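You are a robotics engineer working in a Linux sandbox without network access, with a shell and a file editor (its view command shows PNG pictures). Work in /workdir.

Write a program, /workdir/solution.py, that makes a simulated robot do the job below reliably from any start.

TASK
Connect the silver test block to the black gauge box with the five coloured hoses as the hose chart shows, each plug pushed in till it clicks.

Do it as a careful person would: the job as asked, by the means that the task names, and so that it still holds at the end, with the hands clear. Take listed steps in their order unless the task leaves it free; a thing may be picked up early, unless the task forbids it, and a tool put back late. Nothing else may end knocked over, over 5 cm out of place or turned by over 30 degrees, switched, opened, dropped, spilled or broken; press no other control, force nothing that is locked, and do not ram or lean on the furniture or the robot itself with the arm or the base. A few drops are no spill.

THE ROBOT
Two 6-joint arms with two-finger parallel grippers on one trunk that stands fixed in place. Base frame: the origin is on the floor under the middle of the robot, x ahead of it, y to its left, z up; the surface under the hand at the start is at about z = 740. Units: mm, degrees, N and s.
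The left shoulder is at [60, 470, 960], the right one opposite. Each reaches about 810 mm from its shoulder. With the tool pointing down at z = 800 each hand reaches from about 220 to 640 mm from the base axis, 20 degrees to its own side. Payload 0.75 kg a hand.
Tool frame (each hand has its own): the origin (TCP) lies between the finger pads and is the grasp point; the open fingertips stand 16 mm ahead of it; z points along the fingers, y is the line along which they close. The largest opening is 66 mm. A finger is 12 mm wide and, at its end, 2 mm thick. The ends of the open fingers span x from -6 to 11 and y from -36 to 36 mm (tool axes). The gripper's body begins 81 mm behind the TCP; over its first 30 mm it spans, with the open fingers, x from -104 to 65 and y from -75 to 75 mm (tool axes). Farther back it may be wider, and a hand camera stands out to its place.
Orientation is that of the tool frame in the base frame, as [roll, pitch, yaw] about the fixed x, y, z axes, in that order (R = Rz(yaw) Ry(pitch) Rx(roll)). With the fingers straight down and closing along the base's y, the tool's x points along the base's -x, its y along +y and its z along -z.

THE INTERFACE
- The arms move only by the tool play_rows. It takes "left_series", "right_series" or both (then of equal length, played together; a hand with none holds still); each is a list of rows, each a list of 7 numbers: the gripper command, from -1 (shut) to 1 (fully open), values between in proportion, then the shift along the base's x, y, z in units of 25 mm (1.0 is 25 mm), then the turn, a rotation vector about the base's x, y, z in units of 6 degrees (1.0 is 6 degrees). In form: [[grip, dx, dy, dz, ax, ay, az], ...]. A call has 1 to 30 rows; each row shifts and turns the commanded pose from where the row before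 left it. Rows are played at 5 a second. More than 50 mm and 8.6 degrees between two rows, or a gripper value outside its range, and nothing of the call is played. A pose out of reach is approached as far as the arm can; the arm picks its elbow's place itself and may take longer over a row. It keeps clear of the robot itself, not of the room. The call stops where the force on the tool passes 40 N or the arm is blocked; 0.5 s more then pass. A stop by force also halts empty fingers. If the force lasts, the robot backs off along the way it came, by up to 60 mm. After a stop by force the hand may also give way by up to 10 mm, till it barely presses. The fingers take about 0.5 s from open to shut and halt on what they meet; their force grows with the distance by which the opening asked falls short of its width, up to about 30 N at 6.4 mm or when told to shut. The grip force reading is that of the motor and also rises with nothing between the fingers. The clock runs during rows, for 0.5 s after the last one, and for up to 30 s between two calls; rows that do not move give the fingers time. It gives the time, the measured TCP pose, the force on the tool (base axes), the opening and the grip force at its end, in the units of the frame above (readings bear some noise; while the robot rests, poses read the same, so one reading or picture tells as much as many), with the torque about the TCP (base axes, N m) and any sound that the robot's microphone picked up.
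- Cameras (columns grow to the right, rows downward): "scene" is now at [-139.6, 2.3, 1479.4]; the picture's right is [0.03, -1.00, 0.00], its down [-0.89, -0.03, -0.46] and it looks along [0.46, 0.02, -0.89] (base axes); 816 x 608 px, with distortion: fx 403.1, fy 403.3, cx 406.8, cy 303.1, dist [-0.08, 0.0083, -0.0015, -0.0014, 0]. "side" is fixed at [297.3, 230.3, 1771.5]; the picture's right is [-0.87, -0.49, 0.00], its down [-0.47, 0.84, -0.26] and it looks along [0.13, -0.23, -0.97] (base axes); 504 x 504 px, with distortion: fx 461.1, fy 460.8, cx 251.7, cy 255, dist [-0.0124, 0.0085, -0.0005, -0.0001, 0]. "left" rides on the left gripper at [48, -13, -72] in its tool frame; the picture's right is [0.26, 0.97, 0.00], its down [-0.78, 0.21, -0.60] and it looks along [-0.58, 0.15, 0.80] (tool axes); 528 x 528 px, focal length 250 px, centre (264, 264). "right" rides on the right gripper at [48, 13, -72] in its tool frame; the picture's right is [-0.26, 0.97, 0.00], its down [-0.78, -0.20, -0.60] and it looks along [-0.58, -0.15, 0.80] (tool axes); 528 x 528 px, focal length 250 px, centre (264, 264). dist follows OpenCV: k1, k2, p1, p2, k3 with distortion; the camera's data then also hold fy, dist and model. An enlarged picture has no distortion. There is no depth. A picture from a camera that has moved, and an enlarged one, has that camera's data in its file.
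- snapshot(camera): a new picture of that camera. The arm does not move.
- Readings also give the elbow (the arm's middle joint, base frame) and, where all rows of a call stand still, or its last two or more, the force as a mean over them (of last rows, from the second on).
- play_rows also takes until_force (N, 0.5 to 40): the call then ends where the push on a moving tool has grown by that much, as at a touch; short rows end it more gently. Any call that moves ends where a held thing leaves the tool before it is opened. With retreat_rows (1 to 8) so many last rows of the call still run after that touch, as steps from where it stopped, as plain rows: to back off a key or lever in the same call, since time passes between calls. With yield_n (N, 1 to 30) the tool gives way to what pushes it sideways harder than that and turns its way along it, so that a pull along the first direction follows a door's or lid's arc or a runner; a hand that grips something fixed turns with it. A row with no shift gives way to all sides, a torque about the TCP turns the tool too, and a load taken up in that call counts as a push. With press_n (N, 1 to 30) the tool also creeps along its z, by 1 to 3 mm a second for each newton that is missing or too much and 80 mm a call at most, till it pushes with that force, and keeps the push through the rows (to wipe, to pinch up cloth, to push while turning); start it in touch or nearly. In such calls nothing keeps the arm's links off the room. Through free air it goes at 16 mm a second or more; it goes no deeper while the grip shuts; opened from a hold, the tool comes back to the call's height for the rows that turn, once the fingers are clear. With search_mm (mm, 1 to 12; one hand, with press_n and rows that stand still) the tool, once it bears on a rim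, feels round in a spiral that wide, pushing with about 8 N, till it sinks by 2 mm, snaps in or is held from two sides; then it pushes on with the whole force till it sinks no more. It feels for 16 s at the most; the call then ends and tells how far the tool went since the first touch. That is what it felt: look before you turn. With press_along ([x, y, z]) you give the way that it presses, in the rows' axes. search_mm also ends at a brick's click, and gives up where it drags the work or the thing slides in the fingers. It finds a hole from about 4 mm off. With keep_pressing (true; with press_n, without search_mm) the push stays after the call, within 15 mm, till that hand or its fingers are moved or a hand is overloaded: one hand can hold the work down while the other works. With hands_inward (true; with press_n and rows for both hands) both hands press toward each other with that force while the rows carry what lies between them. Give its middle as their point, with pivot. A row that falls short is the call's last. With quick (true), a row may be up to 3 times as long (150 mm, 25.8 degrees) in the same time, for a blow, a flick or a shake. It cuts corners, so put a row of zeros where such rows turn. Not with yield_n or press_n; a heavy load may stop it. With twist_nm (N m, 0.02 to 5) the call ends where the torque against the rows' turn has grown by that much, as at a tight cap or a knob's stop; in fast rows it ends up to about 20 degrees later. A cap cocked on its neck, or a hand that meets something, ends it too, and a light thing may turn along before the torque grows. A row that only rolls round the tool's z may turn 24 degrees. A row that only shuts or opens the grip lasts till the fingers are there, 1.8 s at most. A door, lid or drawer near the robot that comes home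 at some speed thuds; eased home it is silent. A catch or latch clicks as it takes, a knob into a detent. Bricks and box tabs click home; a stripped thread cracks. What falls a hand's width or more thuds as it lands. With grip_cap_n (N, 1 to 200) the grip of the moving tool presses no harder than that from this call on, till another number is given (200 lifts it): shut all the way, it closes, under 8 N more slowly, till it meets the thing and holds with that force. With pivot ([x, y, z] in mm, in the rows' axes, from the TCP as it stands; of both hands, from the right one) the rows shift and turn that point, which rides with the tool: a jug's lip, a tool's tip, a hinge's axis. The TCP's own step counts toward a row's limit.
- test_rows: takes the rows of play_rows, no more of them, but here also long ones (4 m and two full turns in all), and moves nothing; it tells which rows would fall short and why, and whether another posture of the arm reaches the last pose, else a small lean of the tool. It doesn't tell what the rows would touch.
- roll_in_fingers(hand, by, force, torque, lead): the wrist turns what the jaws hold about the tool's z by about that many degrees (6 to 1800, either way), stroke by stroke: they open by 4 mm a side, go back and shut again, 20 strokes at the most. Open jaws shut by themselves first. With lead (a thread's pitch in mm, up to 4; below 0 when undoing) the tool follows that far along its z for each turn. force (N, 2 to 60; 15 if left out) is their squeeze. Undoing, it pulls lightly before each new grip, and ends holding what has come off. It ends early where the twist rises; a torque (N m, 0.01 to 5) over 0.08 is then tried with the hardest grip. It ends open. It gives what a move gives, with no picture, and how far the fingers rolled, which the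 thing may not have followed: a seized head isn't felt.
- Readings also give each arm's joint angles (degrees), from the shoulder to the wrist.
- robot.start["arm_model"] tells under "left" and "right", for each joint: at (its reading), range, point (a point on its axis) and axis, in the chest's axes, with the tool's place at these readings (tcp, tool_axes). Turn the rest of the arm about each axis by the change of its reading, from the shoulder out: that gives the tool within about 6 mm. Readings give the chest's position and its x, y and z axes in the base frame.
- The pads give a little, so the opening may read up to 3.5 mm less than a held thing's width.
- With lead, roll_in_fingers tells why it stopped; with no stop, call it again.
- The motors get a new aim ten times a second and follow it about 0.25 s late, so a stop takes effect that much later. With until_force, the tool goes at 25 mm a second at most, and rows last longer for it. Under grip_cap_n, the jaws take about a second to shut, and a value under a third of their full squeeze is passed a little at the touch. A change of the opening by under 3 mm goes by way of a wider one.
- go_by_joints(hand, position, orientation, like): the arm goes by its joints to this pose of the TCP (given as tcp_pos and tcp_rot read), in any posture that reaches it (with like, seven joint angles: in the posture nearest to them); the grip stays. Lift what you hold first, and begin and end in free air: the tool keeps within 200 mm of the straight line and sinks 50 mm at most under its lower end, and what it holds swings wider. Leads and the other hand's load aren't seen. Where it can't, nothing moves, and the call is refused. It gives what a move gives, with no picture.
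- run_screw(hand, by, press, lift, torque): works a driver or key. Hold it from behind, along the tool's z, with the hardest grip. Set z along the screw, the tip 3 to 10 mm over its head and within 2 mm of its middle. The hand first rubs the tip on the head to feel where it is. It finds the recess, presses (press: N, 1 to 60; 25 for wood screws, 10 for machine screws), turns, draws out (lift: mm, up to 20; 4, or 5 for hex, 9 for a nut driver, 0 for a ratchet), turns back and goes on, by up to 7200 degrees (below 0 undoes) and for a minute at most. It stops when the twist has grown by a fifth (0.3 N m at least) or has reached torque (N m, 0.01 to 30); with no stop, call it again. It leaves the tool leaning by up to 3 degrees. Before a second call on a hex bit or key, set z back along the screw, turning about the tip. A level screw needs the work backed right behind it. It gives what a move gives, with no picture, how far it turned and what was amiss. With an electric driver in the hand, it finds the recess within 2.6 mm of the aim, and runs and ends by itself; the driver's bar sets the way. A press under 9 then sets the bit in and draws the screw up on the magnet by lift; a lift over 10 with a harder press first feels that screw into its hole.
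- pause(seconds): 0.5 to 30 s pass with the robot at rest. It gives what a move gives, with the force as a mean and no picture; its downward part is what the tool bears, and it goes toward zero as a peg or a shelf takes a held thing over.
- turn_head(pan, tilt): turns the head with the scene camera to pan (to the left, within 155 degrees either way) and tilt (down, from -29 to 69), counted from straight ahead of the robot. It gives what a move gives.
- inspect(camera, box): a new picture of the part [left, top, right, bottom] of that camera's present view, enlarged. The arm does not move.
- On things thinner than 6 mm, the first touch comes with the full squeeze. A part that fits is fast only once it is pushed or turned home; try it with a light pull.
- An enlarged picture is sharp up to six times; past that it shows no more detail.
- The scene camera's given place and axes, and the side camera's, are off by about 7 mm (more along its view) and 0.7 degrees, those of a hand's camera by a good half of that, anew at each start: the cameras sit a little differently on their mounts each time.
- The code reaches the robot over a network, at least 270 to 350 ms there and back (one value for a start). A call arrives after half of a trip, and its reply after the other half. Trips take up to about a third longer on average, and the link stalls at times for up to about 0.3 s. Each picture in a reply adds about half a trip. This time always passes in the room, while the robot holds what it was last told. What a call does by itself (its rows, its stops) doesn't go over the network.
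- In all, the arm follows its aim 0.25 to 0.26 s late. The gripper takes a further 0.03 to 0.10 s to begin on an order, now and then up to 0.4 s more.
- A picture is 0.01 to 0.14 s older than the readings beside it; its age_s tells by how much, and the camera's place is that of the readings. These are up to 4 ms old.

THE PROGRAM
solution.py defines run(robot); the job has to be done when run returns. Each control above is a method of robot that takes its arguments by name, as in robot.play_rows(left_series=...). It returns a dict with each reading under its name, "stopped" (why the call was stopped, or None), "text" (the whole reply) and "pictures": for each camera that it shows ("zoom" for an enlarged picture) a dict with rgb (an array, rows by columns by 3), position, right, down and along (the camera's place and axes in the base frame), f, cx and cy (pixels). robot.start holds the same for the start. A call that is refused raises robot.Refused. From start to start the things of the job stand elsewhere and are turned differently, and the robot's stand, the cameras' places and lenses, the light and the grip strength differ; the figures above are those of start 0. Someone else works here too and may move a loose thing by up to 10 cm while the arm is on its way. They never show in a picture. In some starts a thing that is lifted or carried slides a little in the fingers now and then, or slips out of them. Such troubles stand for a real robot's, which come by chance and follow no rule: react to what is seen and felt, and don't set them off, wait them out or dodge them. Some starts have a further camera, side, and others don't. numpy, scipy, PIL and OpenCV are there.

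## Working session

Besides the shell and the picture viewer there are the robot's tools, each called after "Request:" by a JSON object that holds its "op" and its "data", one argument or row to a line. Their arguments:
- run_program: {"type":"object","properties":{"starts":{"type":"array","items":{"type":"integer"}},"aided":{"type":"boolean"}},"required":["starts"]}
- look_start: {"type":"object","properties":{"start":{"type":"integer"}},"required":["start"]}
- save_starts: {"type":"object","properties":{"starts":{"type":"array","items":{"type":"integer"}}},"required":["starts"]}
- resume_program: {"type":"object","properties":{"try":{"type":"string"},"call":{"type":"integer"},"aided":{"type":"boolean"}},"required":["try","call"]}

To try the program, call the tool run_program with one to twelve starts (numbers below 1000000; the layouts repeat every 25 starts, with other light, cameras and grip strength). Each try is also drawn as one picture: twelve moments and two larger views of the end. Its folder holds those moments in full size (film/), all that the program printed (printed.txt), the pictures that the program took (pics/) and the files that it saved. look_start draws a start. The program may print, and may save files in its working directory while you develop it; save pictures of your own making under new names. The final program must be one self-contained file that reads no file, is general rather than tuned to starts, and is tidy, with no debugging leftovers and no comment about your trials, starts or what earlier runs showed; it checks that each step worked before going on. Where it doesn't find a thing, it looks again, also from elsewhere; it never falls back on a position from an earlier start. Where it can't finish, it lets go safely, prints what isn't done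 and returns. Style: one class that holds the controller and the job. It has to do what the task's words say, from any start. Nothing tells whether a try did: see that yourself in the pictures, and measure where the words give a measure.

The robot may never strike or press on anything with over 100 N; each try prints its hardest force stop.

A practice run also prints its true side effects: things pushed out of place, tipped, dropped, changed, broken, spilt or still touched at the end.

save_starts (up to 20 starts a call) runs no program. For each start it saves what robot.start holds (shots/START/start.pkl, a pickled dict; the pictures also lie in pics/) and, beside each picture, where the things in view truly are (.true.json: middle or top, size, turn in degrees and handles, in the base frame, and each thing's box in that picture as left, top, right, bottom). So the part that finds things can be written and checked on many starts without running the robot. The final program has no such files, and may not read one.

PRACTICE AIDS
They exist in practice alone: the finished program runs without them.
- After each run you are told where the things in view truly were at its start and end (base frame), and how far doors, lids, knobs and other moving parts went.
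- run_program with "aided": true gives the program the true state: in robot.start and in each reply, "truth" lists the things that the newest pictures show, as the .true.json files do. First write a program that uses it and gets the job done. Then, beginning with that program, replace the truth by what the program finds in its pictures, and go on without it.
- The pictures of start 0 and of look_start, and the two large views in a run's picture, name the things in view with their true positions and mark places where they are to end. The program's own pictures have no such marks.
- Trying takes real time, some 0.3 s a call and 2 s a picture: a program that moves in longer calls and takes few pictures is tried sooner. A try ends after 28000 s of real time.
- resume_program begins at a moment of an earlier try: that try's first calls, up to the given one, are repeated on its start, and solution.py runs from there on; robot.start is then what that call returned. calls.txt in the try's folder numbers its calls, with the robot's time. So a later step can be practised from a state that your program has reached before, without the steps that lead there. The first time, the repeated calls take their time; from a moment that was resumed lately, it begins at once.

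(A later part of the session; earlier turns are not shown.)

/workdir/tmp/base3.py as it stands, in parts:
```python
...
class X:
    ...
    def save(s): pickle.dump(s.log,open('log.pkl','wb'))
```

Request:
{"op": "run_program", "data": {
  "starts": [200,201,202,203,204,205,206,207,208,209,210,211],
  "aided": false
}}

```text
start 200: the program ran to its end; ended at 555 s after 392 calls; force stops 0; side effects: none; picture: runs/053_start200/film.png
truly, at the start (base frame, mm): blue test hose middle [419.0, 43.0, 743.0]; blue test plug middle [413.0, 317.0, 749.0], turned 9.0 degrees; blue test plug middle [413.0, -231.0, 749.0], turned 169.0 degrees; green test hose middle [271.0, -36.0, 743.0]; green test plug middle [274.0, 238.0, 749.0], turned 170.0 degrees; green test plug middle [268.0, -310.0, 749.0], turned 0.0 degrees; red test hose middle [396.0, -43.0, 743.0]; red test plug middle [402.0, 232.0, 749.0], turned 162.0 degrees; red test plug middle [397.0, -317.0, 749.0], turned 173.0 degrees; yellow test hose middle [449.0, -39.0, 743.0]; yellow test plug middle [458.0, 235.0, 749.0], turned -1.0 degrees; yellow test plug middle [441.0, -313.0, 749.0], turned 1.0 degrees; white test hose middle [328.0, 29.0, 743.0]; white test plug middle [327.0, 304.0, 749.0], turned 171.0 degrees; white test plug middle [329.0, -244.0, 749.0], turned 1.0 degrees; black gauge box middle [551.0, -132.0, 776.0], turned -82.0 degrees
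truly, at the end (base frame, mm): blue test hose middle [370.0, 110.0, 756.0]; blue test plug middle [505.0, 274.0, 776.0], turned -68.0 degrees; blue test plug middle [479.0, -32.0, 776.0], turned 99.0 degrees; green test hose middle [393.0, 35.0, 763.0]; green test plug middle [512.0, 225.0, 776.0], turned 128.0 degrees; green test plug middle [493.0, -141.0, 776.0], turned 43.0 degrees; red test hose middle [373.0, 42.0, 754.0]; red test plug middle [518.0, 175.0, 776.0], turned -70.0 degrees; red test plug middle [487.0, -86.0, 776.0], turned 140.0 degrees; yellow test hose middle [411.0, -69.0, 755.0]; yellow test plug middle [524.0, 126.0, 776.0], turned -90.0 degrees; yellow test plug middle [509.0, -249.0, 776.0], turned 104.0 degrees; white test hose middle [386.0, -63.0, 757.0]; white test plug middle [529.0, 76.0, 776.0], turned -85.0 degrees; white test plug middle [502.0, -195.0, 776.0], turned 97.0 degrees; blue check valve middle [360.0, -491.0, 755.0], turned 130.0 degrees
All five hoses are connected.

start 201: the program ran to its end; ended at 575 s after 395 calls; force stops 0; side effects: none; picture: runs/053_start201/film.png
truly, at the start (base frame, mm): blue test hose middle [451.0, -59.0, 744.0]; blue test plug middle [507.0, 207.0, 748.0], turned -179.0 degrees; blue test plug middle [426.0, -326.0, 747.0], turned 10.0 degrees; green test hose middle [304.0, -88.0, 743.0]; green test plug middle [288.0, 185.0, 749.0], turned 174.0 degrees; green test plug middle [319.0, -362.0, 749.0], turned 4.0 degrees; red test hose middle [385.0, -81.0, 743.0]; red test plug middle [379.0, 193.0, 749.0], turned 5.0 degrees; red test plug middle [391.0, -354.0, 749.0], turned 2.0 degrees; yellow test hose middle [463.0, -45.0, 743.0]; yellow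 test plug middle [462.0, 229.0, 749.0], turned -179.0 degrees; yellow test plug middle [463.0, -319.0, 749.0], turned 1.0 degrees; white test hose middle [360.0, -14.0, 743.0]; white test plug middle [366.0, 260.0, 749.0], turned 153.0 degrees; white test plug middle [353.0, -287.0, 749.0], turned 0.0 degrees; blue check valve middle [360.0, -427.0, 755.0], turned 90.0 degrees
truly, at the end (base frame, mm): blue test hose middle [434.0, 65.0, 757.0]; blue test plug middle [540.0, 220.0, 776.0], turned 101.0 degrees; blue test plug middle [583.0, -83.0, 776.0], turned 74.0 degrees; green test hose middle [432.0, -3.0, 760.0]; green test plug middle [550.0, 171.0, 776.0], turned 113.0 degrees; green test plug middle [549.0, -188.0, 776.0], turned 31.0 degrees; red test hose middle [430.0, 2.0, 754.0]; red test plug middle [561.0, 123.0, 776.0], turned -76.0 degrees; red test plug middle [566.0, -136.0, 776.0], turned -115.0 degrees; yellow test hose middle [429.0, -100.0, 757.0]; yellow test plug middle [570.0, 73.0, 776.0], turned -77.0 degrees; yellow test plug middle [517.0, -293.0, 776.0], turned -147.0 degrees; white test hose middle [426.0, -90.0, 758.0]; white test plug middle [581.0, 25.0, 776.0], turned -79.0 degrees; white test plug middle [533.0, -241.0, 776.0], turned -108.0 degrees; red check valve middle [360.0, -484.0, 755.0], turned 170.0 degrees
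All five hoses are connected.

start 202: the program ran to its end; ended at 625 s after 440 calls; force stops 0; side effects: none; picture: runs/053_start202/film.png
truly, at the start (base frame, mm): blue test hose middle [363.0, 66.0, 743.0]; blue test plug middle [364.0, 340.0, 749.0], turned 1.0 degrees; blue test plug middle [363.0, -208.0, 749.0], turned 2.0 degrees; green test hose middle [225.0, 77.0, 743.0]; green test plug middle [218.0, 351.0, 749.0], turned 175.0 degrees; green test plug middle [232.0, -197.0, 749.0], turned 2.0 degrees; red test hose middle [302.0, -36.0, 744.0]; red test plug middle [335.0, 236.0, 748.0], turned 178.0 degrees; red test plug middle [263.0, -307.0, 747.0], turned -8.0 degrees; yellow test hose middle [411.0, 94.0, 743.0]; yellow test plug middle [427.0, 368.0, 749.0], turned -3.0 degrees; yellow test plug middle [394.0, -179.0, 749.0], turned 2.0 degrees; white test hose middle [296.0, 50.0, 743.0]; white test plug middle [305.0, 320.0, 749.0], turned -14.0 degrees; white test plug middle [290.0, -219.0, 749.0], turned -13.0 degrees; silver test block middle [554.0, 237.0, 773.0], turned -92.0 degrees
truly, at the end (base frame, mm): blue test hose middle [363.0, 205.0, 758.0]; blue test plug middle [505.0, 339.0, 776.0], turned 88.0 degrees; blue test plug middle [477.0, 45.0, 776.0], turned -100.0 degrees; green test hose middle [365.0, 125.0, 763.0]; green test plug middle [503.0, 289.0, 776.0], turned 100.0 degrees; green test plug middle [459.0, -63.0, 776.0], turned -101.0 degrees; red test hose middle [352.0, 133.0, 754.0]; red test plug middle [500.0, 239.0, 776.0], turned 87.0 degrees; red test plug middle [468.0, -9.0, 776.0], turned -102.0 degrees; yellow test hose middle [359.0, 23.0, 755.0]; yellow test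 plug middle [499.0, 189.0, 776.0], turned -39.0 degrees; yellow test plug middle [441.0, -172.0, 776.0], turned -136.0 degrees; white test hose middle [343.0, 30.0, 756.0]; white test plug middle [498.0, 139.0, 776.0], turned 74.0 degrees; white test plug middle [450.0, -118.0, 776.0], turned 121.0 degrees; blue check valve middle [310.0, -441.0, 755.0], turned 130.0 degrees
All five hoses are connected.

start 203: the program ran to its end; ended at 625 s after 451 calls; force stops 0; side effects: none; picture: runs/053_start203/film.png
truly, at the start (base frame, mm): blue test hose middle [380.0, 94.0, 743.0]; blue test plug middle [381.0, 368.0, 749.0], turned 1.0 degrees; blue test plug middle [380.0, -180.0, 749.0], turned 2.0 degrees; green test hose middle [241.0, -16.0, 743.0]; green test plug middle [245.0, 258.0, 749.0], turned 170.0 degrees; green test plug middle [237.0, -290.0, 749.0], turned 0.0 degrees; red test hose middle [350.0, 21.0, 743.0]; red test plug middle [344.0, 295.0, 749.0], turned 5.0 degrees; red test plug middle [355.0, -252.0, 749.0], turned 2.0 degrees; yellow test hose middle [413.0, 56.0, 743.0]; yellow test plug middle [413.0, 330.0, 749.0], turned 1.0 degrees; yellow test plug middle [413.0, -219.0, 749.0], turned 3.0 degrees; white test hose middle [301.0, 71.0, 743.0]; white test plug middle [312.0, 345.0, 749.0], turned 168.0 degrees; white test plug middle [289.0, -203.0, 749.0], turned -2.0 degrees; silver test block middle [490.0, 229.0, 773.0], turned -84.0 degrees
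truly, at the end (base frame, mm): blue test hose middle [320.0, 175.0, 758.0]; blue test plug middle [428.0, 323.0, 776.0], turned 89.0 degrees; blue test plug middle [467.0, 26.0, 776.0], turned -99.0 degrees; green test hose middle [327.0, 93.0, 761.0]; green test plug middle [433.0, 273.0, 776.0], turned 96.0 degrees; green test plug middle [454.0, -83.0, 776.0], turned 88.0 degrees; red test hose middle [315.0, 98.0, 755.0]; red test plug middle [438.0, 224.0, 776.0], turned 2.0 degrees; red test plug middle [461.0, -28.0, 776.0], turned -101.0 degrees; yellow test hose middle [328.0, -6.0, 754.0]; yellow test plug middle [443.0, 174.0, 776.0], turned 94.0 degrees; yellow test plug middle [438.0, -191.0, 776.0], turned 116.0 degrees; white test hose middle [315.0, -7.0, 756.0]; white test plug middle [448.0, 124.0, 776.0], turned 57.0 degrees; white test plug middle [446.0, -138.0, 776.0], turned 123.0 degrees; blue check valve middle [310.0, -441.0, 755.0], turned 130.0 degrees
All five hoses are connected.

start 204: the program ran to its end; ended at 729 s after 463 calls; force stops 0; side effects: none; picture: runs/053_start204/film.png
truly, at the start (base frame, mm): blue test hose middle [426.0, 91.0, 745.0]; blue test plug middle [413.0, 363.0, 747.0], turned 0.0 degrees; blue test plug middle [426.0, -182.0, 748.0], turned 176.0 degrees; green test hose middle [296.0, 62.0, 743.0]; green test plug middle [283.0, 336.0, 749.0], turned 173.0 degrees; green test plug middle [308.0, -212.0, 749.0], turned 3.0 degrees; red test hose middle [459.0, 108.0, 743.0]; red test plug middle [493.0, 376.0, 749.0], turned -175.0 degrees; red test plug middle [374.0, -152.0, 749.0], turned 158.0 degrees; yellow test hose middle [578.0, 41.0, 743.0]; yellow test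 plug middle [512.0, 307.0, 749.0], turned 14.0 degrees; yellow test plug middle [645.0, -225.0, 749.0], turned -166.0 degrees; white test hose middle [332.0, 133.0, 743.0]; white test plug middle [343.0, 407.0, 749.0], turned 168.0 degrees; white test plug middle [321.0, -141.0, 749.0], turned -1.0 degrees; blue check valve middle [360.0, -277.0, 755.0], turned 90.0 degrees
truly, at the end (base frame, mm): blue test hose middle [411.0, 219.0, 759.0]; blue test plug middle [567.0, 366.0, 776.0], turned -87.0 degrees; blue test plug middle [493.0, 64.0, 776.0], turned -90.0 degrees; green test hose middle [418.0, 140.0, 761.0]; green test plug middle [569.0, 315.0, 776.0], turned 125.0 degrees; green test plug middle [492.0, -45.0, 776.0], turned -93.0 degrees; red test hose middle [411.0, 161.0, 757.0]; red test plug middle [571.0, 266.0, 776.0], turned 91.0 degrees; red test plug middle [493.0, 10.0, 776.0], turned -94.0 degrees; yellow test hose middle [422.0, 41.0, 759.0]; yellow test plug middle [488.0, -155.0, 776.0], turned 88.0 degrees; yellow test plug middle [572.0, 215.0, 776.0], turned 92.0 degrees; white test hose middle [405.0, 51.0, 762.0]; white test plug middle [574.0, 166.0, 776.0], turned -141.0 degrees; white test plug middle [490.0, -100.0, 776.0], turned 126.0 degrees; blue check valve middle [360.0, -391.0, 755.0], turned 130.0 degrees
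All five hoses are connected.

start 205: the program ran to its end; ended at 558 s after 379 calls; force stops 0; side effects: none; picture: runs/053_start205/film.png
truly, at the start (base frame, mm): blue test hose middle [421.0, 80.0, 743.0]; blue test plug middle [421.0, 354.0, 749.0], turned 1.0 degrees; blue test plug middle [421.0, -195.0, 749.0], turned 2.0 degrees; green test hose middle [289.0, 41.0, 743.0]; green test plug middle [287.0, 315.0, 749.0], turned 171.0 degrees; green test plug middle [290.0, -233.0, 749.0], turned 1.0 degrees; red test hose middle [385.0, 62.0, 743.0]; red test plug middle [387.0, 336.0, 749.0], turned 4.0 degrees; red test plug middle [382.0, -212.0, 749.0], turned 0.0 degrees; yellow test hose middle [463.0, 56.0, 743.0]; yellow test plug middle [463.0, 330.0, 749.0], turned 1.0 degrees; yellow test plug middle [463.0, -219.0, 749.0], turned 3.0 degrees; white test hose middle [331.0, 68.0, 743.0]; white test plug middle [319.0, 342.0, 749.0], turned 173.0 degrees; white test plug middle [344.0, -205.0, 749.0], turned 4.0 degrees; blue check valve middle [360.0, -327.0, 755.0], turned 90.0 degrees
truly, at the end (base frame, mm): blue test hose middle [380.0, 143.0, 755.0]; blue test plug middle [490.0, 315.0, 776.0], turned 25.0 degrees; blue test plug middle [520.0, 25.0, 776.0], turned -80.0 degrees; green test hose middle [412.0, 68.0, 762.0]; green test plug middle [509.0, 268.0, 776.0], turned 141.0 degrees; green test plug middle [543.0, -83.0, 776.0], turned -74.0 degrees; red test hose middle [399.0, 73.0, 755.0]; red test plug middle [527.0, 222.0, 776.0], turned -14.0 degrees; red test plug middle [531.0, -29.0, 776.0], turned -80.0 degrees; yellow test hose middle [447.0, -30.0, 755.0]; yellow test plug middle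 [546.0, 175.0, 776.0], turned 97.0 degrees; yellow test plug middle [566.0, -190.0, 776.0], turned -105.0 degrees; white test hose middle [429.0, -20.0, 758.0]; white test plug middle [564.0, 129.0, 776.0], turned -69.0 degrees; white test plug middle [554.0, -137.0, 776.0], turned -111.0 degrees; blue check valve middle [360.0, -441.0, 755.0], turned 130.0 degrees
All five hoses are connected.

start 206: the program ran to its end; ended at 642 s after 458 calls; force stops 0; side effects: none; picture: runs/053_start206/film.png
truly, at the start (base frame, mm): blue test hose middle [363.0, 112.0, 743.0]; blue test plug middle [364.0, 386.0, 749.0], turned 1.0 degrees; blue test plug middle [363.0, -162.0, 749.0], turned 2.0 degrees; green test hose middle [231.0, 119.0, 743.0]; green test plug middle [232.0, 393.0, 749.0], turned 170.0 degrees; green test plug middle [230.0, -155.0, 749.0], turned 1.0 degrees; red test hose middle [329.0, 105.0, 743.0]; red test plug middle [329.0, 380.0, 749.0], turned 2.0 degrees; red test plug middle [329.0, -169.0, 749.0], turned 1.0 degrees; yellow test hose middle [486.0, 49.0, 743.0]; yellow test plug middle [506.0, 323.0, 749.0], turned -3.0 degrees; yellow test plug middle [466.0, -224.0, 749.0], turned 2.0 degrees; white test hose middle [284.0, 117.0, 743.0]; white test plug middle [290.0, 391.0, 749.0], turned 169.0 degrees; white test plug middle [278.0, -157.0, 749.0], turned 0.0 degrees; black gauge box middle [553.0, -34.0, 776.0], turned -95.0 degrees
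truly, at the end (base frame, mm): blue test hose middle [392.0, 242.0, 757.0]; blue test plug middle [531.0, 385.0, 776.0], turned 87.0 degrees; blue test plug middle [505.0, 80.0, 776.0], turned -95.0 degrees; green test hose middle [402.0, 158.0, 764.0]; green test plug middle [530.0, 335.0, 777.0], turned 93.0 degrees; green test plug middle [496.0, -30.0, 776.0], turned 86.0 degrees; red test hose middle [383.0, 168.0, 754.0]; red test plug middle [530.0, 285.0, 776.0], turned 78.0 degrees; red test plug middle [500.0, 26.0, 776.0], turned -97.0 degrees; yellow test hose middle [403.0, 54.0, 756.0]; yellow test plug middle [529.0, 235.0, 776.0], turned 89.0 degrees; yellow test plug middle [487.0, -139.0, 776.0], turned 85.0 degrees; white test hose middle [380.0, 65.0, 757.0]; white test plug middle [527.0, 185.0, 776.0], turned 33.0 degrees; white test plug middle [492.0, -84.0, 776.0], turned 94.0 degrees; blue check valve middle [310.0, -391.0, 755.0], turned 130.0 degrees
All five hoses are connected.

start 207: the program ran to its end; ended at 679 s after 469 calls; force stops 0; side effects: none; picture: runs/053_start207/film.png
truly, at the start (base frame, mm): blue test hose middle [467.0, 29.0, 745.0]; blue test plug middle [418.0, 297.0, 747.0], turned 4.0 degrees; blue test plug middle [493.0, -238.0, 748.0], turned 172.0 degrees; green test hose middle [313.0, -75.0, 743.0]; green test plug middle [313.0, 198.0, 749.0], turned -179.0 degrees; green test plug middle [313.0, -349.0, 749.0], turned -1.0 degrees; red test hose middle [391.0, -6.0, 743.0]; red test plug middle [377.0, 268.0, 749.0], turned 7.0 degrees; red test plug middle [404.0, -280.0, 749.0], turned 4.0 degrees; yellow test hose middle [490.0, -46.0, 746.0]; yellow test plug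 middle [478.0, 225.0, 748.0], turned 179.0 degrees; yellow test plug middle [506.0, -318.0, 747.0], turned -3.0 degrees; white test hose middle [310.0, -31.0, 745.0]; white test plug middle [266.0, 237.0, 747.0], turned 0.0 degrees; white test plug middle [362.0, -298.0, 748.0], turned -178.0 degrees; blue check valve middle [360.0, -377.0, 755.0], turned 90.0 degrees
truly, at the end (base frame, mm): blue test hose middle [420.0, 117.0, 756.0]; blue test plug middle [540.0, 274.0, 776.0], turned -79.0 degrees; blue test plug middle [555.0, -19.0, 776.0], turned -91.0 degrees; green test hose middle [437.0, 39.0, 762.0]; green test plug middle [547.0, 225.0, 776.0], turned -132.0 degrees; green test plug middle [558.0, -129.0, 776.0], turned -117.0 degrees; red test hose middle [423.0, 51.0, 756.0]; red test plug middle [556.0, 176.0, 776.0], turned 21.0 degrees; red test plug middle [557.0, -74.0, 776.0], turned -90.0 degrees; yellow test hose middle [453.0, -64.0, 752.0]; yellow test plug middle [564.0, 127.0, 776.0], turned -84.0 degrees; yellow test plug middle [561.0, -239.0, 776.0], turned 92.0 degrees; white test hose middle [432.0, -59.0, 757.0]; white test plug middle [571.0, 77.0, 776.0], turned -81.0 degrees; white test plug middle [559.0, -184.0, 776.0], turned -90.0 degrees; blue check valve middle [360.0, -491.0, 755.0], turned 130.0 degrees
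All five hoses are connected.

start 208: the program ran to its end; ended at 914 s after 566 calls; force stops 0; side effects: none; picture: runs/053_start208/film.png
truly, at the start (base frame, mm): blue test hose middle [371.0, 84.0, 743.0]; blue test plug middle [370.0, 358.0, 749.0], turned 1.0 degrees; blue test plug middle [372.0, -190.0, 749.0], turned 2.0 degrees; green test hose middle [233.0, 57.0, 743.0]; green test plug middle [223.0, 331.0, 749.0], turned 173.0 degrees; green test plug middle [243.0, -217.0, 749.0], turned 3.0 degrees; red test hose middle [327.0, 54.0, 743.0]; red test plug middle [327.0, 328.0, 749.0], turned 5.0 degrees; red test plug middle [326.0, -220.0, 749.0], turned 1.0 degrees; yellow test hose middle [528.0, -23.0, 743.0]; yellow test plug middle [471.0, 245.0, 749.0], turned 13.0 degrees; yellow test plug middle [584.0, -291.0, 749.0], turned 70.0 degrees; white test hose middle [286.0, 85.0, 743.0]; white test plug middle [295.0, 358.0, 749.0], turned 169.0 degrees; white test plug middle [277.0, -189.0, 749.0], turned -1.0 degrees; black gauge box middle [529.0, -81.0, 778.0], turned -84.0 degrees
truly, at the end (base frame, mm): blue test hose middle [365.0, 180.0, 756.0]; blue test plug middle [518.0, 332.0, 776.0], turned -89.0 degrees; blue test plug middle [451.0, 20.0, 776.0], turned -81.0 degrees; green test hose middle [389.0, 97.0, 754.0]; green test plug middle [517.0, 282.0, 776.0], turned -86.0 degrees; green test plug middle [468.0, -88.0, 776.0], turned -107.0 degrees; red test hose middle [362.0, 102.0, 756.0]; red test plug middle [518.0, 232.0, 776.0], turned -39.0 degrees; red test plug middle [460.0, -34.0, 776.0], turned 121.0 degrees; yellow test hose middle [400.0, -11.0, 758.0]; yellow test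 plug middle [487.0, -197.0, 776.0], turned 97.0 degrees; yellow test plug middle [518.0, 182.0, 776.0], turned 91.0 degrees; white test hose middle [372.0, -6.0, 758.0]; white test plug middle [518.0, 132.0, 776.0], turned 92.0 degrees; white test plug middle [478.0, -143.0, 776.0], turned 99.0 degrees; blue check valve middle [310.0, -441.0, 755.0], turned 130.0 degrees
All five hoses are connected.

start 209: the program ran to its end; ended at 683 s after 490 calls; force stops 0; side effects: none; picture: runs/053_start209/film.png
truly, at the start (base frame, mm): blue test hose middle [375.0, 16.0, 745.0]; blue test plug middle [366.0, 290.0, 747.0], turned 3.0 degrees; blue test plug middle [385.0, -258.0, 748.0], turned -174.0 degrees; green test hose middle [233.0, 0.0, 743.0]; green test plug middle [232.0, 274.0, 749.0], turned 171.0 degrees; green test plug middle [234.0, -274.0, 749.0], turned 1.0 degrees; red test hose middle [340.0, -48.0, 743.0]; red test plug middle [310.0, 223.0, 749.0], turned 0.0 degrees; red test plug middle [374.0, -319.0, 749.0], turned 4.0 degrees; yellow test hose middle [329.0, -71.0, 748.0]; yellow test plug middle [407.0, 191.0, 747.0], turned 162.0 degrees; yellow test plug middle [291.0, -341.0, 747.0], turned -4.0 degrees; white test hose middle [365.0, 44.0, 746.0]; white test plug middle [301.0, 310.0, 747.0], turned 12.0 degrees; white test plug middle [429.0, -222.0, 748.0], turned -165.0 degrees; silver test block middle [491.0, 166.0, 773.0], turned -90.0 degrees
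truly, at the end (base frame, mm): blue test hose middle [343.0, 80.0, 755.0]; blue test plug middle [438.0, 265.0, 776.0], turned -87.0 degrees; blue test plug middle [467.0, -42.0, 776.0], turned -84.0 degrees; green test hose middle [347.0, 19.0, 759.0]; green test plug middle [439.0, 215.0, 776.0], turned -89.0 degrees; green test plug middle [478.0, -151.0, 776.0], turned -85.0 degrees; red test hose middle [326.0, 25.0, 755.0]; red test plug middle [439.0, 166.0, 776.0], turned 43.0 degrees; red test plug middle [472.0, -96.0, 776.0], turned -166.0 degrees; yellow test hose middle [363.0, -68.0, 757.0]; yellow test plug middle [440.0, 116.0, 776.0], turned 91.0 degrees; yellow test plug middle [487.0, -260.0, 776.0], turned 94.0 degrees; white test hose middle [351.0, -56.0, 757.0]; white test plug middle [439.0, 66.0, 776.0], turned -91.0 degrees; white test plug middle [483.0, -206.0, 776.0], turned -86.0 degrees; blue check valve middle [310.0, -491.0, 755.0], turned 130.0 degrees
All five hoses are connected.

start 210: the program ran to its end; ended at 641 s after 449 calls; force stops 0; side effects: none; picture: runs/053_start210/film.png
truly, at the start (base frame, mm): blue test hose middle [370.0, 48.0, 743.0]; blue test plug middle [368.0, 322.0, 749.0], turned 10.0 degrees; blue test plug middle [370.0, -226.0, 749.0], turned 1.0 degrees; green test hose middle [245.0, -77.0, 745.0]; green test plug middle [282.0, 194.0, 747.0], turned 170.0 degrees; green test plug middle [249.0, -349.0, 747.0], turned 7.0 degrees; red test hose middle [350.0, -21.0, 743.0]; red test plug middle [339.0, 253.0, 749.0], turned 175.0 degrees; red test plug middle [364.0, -295.0, 749.0], turned 4.0 degrees; yellow test hose middle [419.0, 5.0, 743.0]; yellow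 test plug middle [422.0, 279.0, 749.0], turned 0.0 degrees; yellow test plug middle [416.0, -269.0, 749.0], turned 5.0 degrees; white test hose middle [243.0, 14.0, 744.0]; white test plug middle [225.0, 279.0, 747.0], turned 167.0 degrees; white test plug middle [258.0, -251.0, 747.0], turned -15.0 degrees; black gauge box middle [526.0, -141.0, 776.0], turned -97.0 degrees
truly, at the end (base frame, mm): blue test hose middle [349.0, 136.0, 759.0]; blue test plug middle [463.0, 288.0, 776.0], turned 85.0 degrees; blue test plug middle [482.0, -26.0, 776.0], turned 85.0 degrees; green test hose middle [358.0, 56.0, 757.0]; green test plug middle [459.0, 238.0, 776.0], turned 86.0 degrees; green test plug middle [470.0, -135.0, 776.0], turned 85.0 degrees; red test hose middle [335.0, 59.0, 755.0]; red test plug middle [456.0, 188.0, 776.0], turned -25.0 degrees; red test plug middle [476.0, -80.0, 776.0], turned 110.0 degrees; yellow test hose middle [351.0, -42.0, 753.0]; yellow test plug middle [452.0, 138.0, 776.0], turned -70.0 degrees; yellow test plug middle [458.0, -244.0, 776.0], turned -131.0 degrees; white test hose middle [327.0, -46.0, 756.0]; white test plug middle [449.0, 89.0, 776.0], turned 71.0 degrees; white test plug middle [464.0, -190.0, 776.0], turned 84.0 degrees; red check valve middle [310.0, -434.0, 755.0], turned 170.0 degrees
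All five hoses are connected.

start 211: the program ran to its end; ended at 664 s after 439 calls; force stops 0; side effects: none; picture: runs/053_start211/film.png
truly, at the start (base frame, mm): blue test hose middle [351.0, 34.0, 745.0]; blue test plug middle [401.0, 302.0, 747.0], turned -2.0 degrees; blue test plug middle [283.0, -232.0, 748.0], turned 167.0 degrees; green test hose middle [268.0, 135.0, 743.0]; green test plug middle [263.0, 409.0, 749.0], turned 155.0 degrees; green test plug middle [273.0, -139.0, 749.0], turned 2.0 degrees; red test hose middle [399.0, 142.0, 745.0]; red test plug middle [416.0, 415.0, 747.0], turned -3.0 degrees; red test plug middle [382.0, -131.0, 748.0], turned -180.0 degrees; yellow test hose middle [449.0, 49.0, 743.0]; yellow test plug middle [485.0, 321.0, 749.0], turned -7.0 degrees; yellow test plug middle [413.0, -223.0, 749.0], turned -2.0 degrees; white test hose middle [329.0, 116.0, 744.0]; white test plug middle [346.0, 390.0, 749.0], turned -1.0 degrees; white test plug middle [311.0, -157.0, 749.0], turned -74.0 degrees; black gauge box middle [564.0, -31.0, 776.0], turned -100.0 degrees
truly, at the end (base frame, mm): blue test hose middle [413.0, 246.0, 759.0]; blue test plug middle [541.0, 390.0, 776.0], turned -96.0 degrees; blue test plug middle [525.0, 87.0, 776.0], turned -100.0 degrees; green test hose middle [410.0, 180.0, 760.0]; green test plug middle [533.0, 340.0, 776.0], turned 83.0 degrees; green test plug middle [508.0, -21.0, 776.0], turned -100.0 degrees; red test hose middle [407.0, 187.0, 764.0]; red test plug middle [525.0, 292.0, 776.0], turned 87.0 degrees; red test plug middle [517.0, 33.0, 776.0], turned -100.0 degrees; yellow test hose middle [397.0, 70.0, 753.0]; yellow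 test plug middle [518.0, 242.0, 776.0], turned 39.0 degrees; yellow test plug middle [490.0, -129.0, 776.0], turned 158.0 degrees; white test hose middle [382.0, 88.0, 755.0]; white test plug middle [510.0, 193.0, 776.0], turned 82.0 degrees; white test plug middle [499.0, -75.0, 776.0], turned 80.0 degrees; blue check valve middle [360.0, -391.0, 755.0], turned 130.0 degrees
All five hoses are connected.
```

View /workdir/runs/053_start208/film.png

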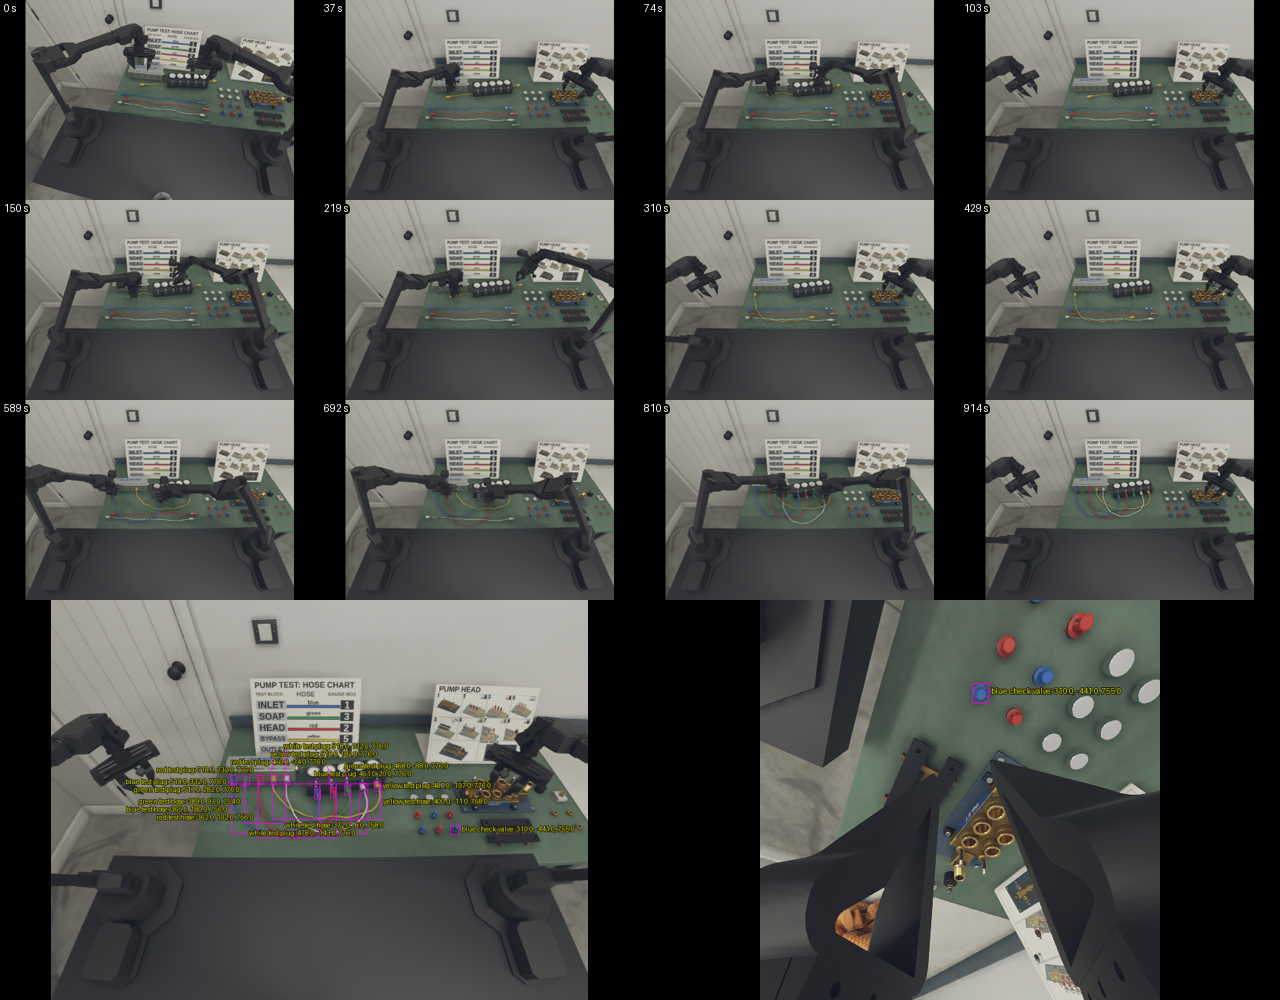

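```bash
cd /workdir && ls runs/053_start208 runs/053_start208/film | head -40; ls runs/053_start208/pics | head -30; ls runs/053_start208/pics | wc -l; cat runs/053_start208/printed.txt
```

```text
runs/053_start208:
calls.txt
film
film.png
pics
printed.txt
solution.py

runs/053_start208/film:
00_0s.png
01_37s.png
02_74s.png
03_103s.png
04_150s.png
05_219s.png
06_310s.png
07_429s.png
08_589s.png
09_692s.png
10_810s.png
11_914s.png
000_left.json
000_left.png
000_right.json
000_right.png
000_scene.json
000_scene.png
000_side.json
000_side.png
002_left.json
002_left.png
003_right.json
003_right.png
007_scene.json
007_scene.png
008_zoom.json
008_zoom.png
009_zoom.json
009_zoom.png
012_left.json
012_left.png
013_right.json
013_right.png
015_left.json
015_left.png
017_right.json
017_right.png
022_zoom.json
022_zoom.png
026_zoom.json
026_zoom.png
254
All five hoses are connected.
```

```bash
cd /workdir && cat > tmp/ends.py <<'E'
import sys, glob, json, numpy as np
from PIL import Image, ImageDraw
run=sys.argv[1]
tiles=[]
for d in sorted(glob.glob(f'runs/{run}_start*')):
    f=sorted(glob.glob(d+'/film/*.png'))[-1]
    im=Image.open(f).convert('RGB')
    t=im.crop((200,95,620,375))
    ImageDraw.Draw(t).text((3,3),d[-3:],fill=(255,0,0))
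    tiles.append(t)
W,H=tiles[0].size
M=Image.new('RGB',(W*4,H*((len(tiles)+3)//4)))
for i,t in enumerate(tiles): M.paste(t,(W*(i%4),H*(i//4)))
M.save('tmp/ends.png'); print(im.size,M.size)
E
python3 tmp/ends.py 053
```

```text
(640, 400) (1680, 840)
```

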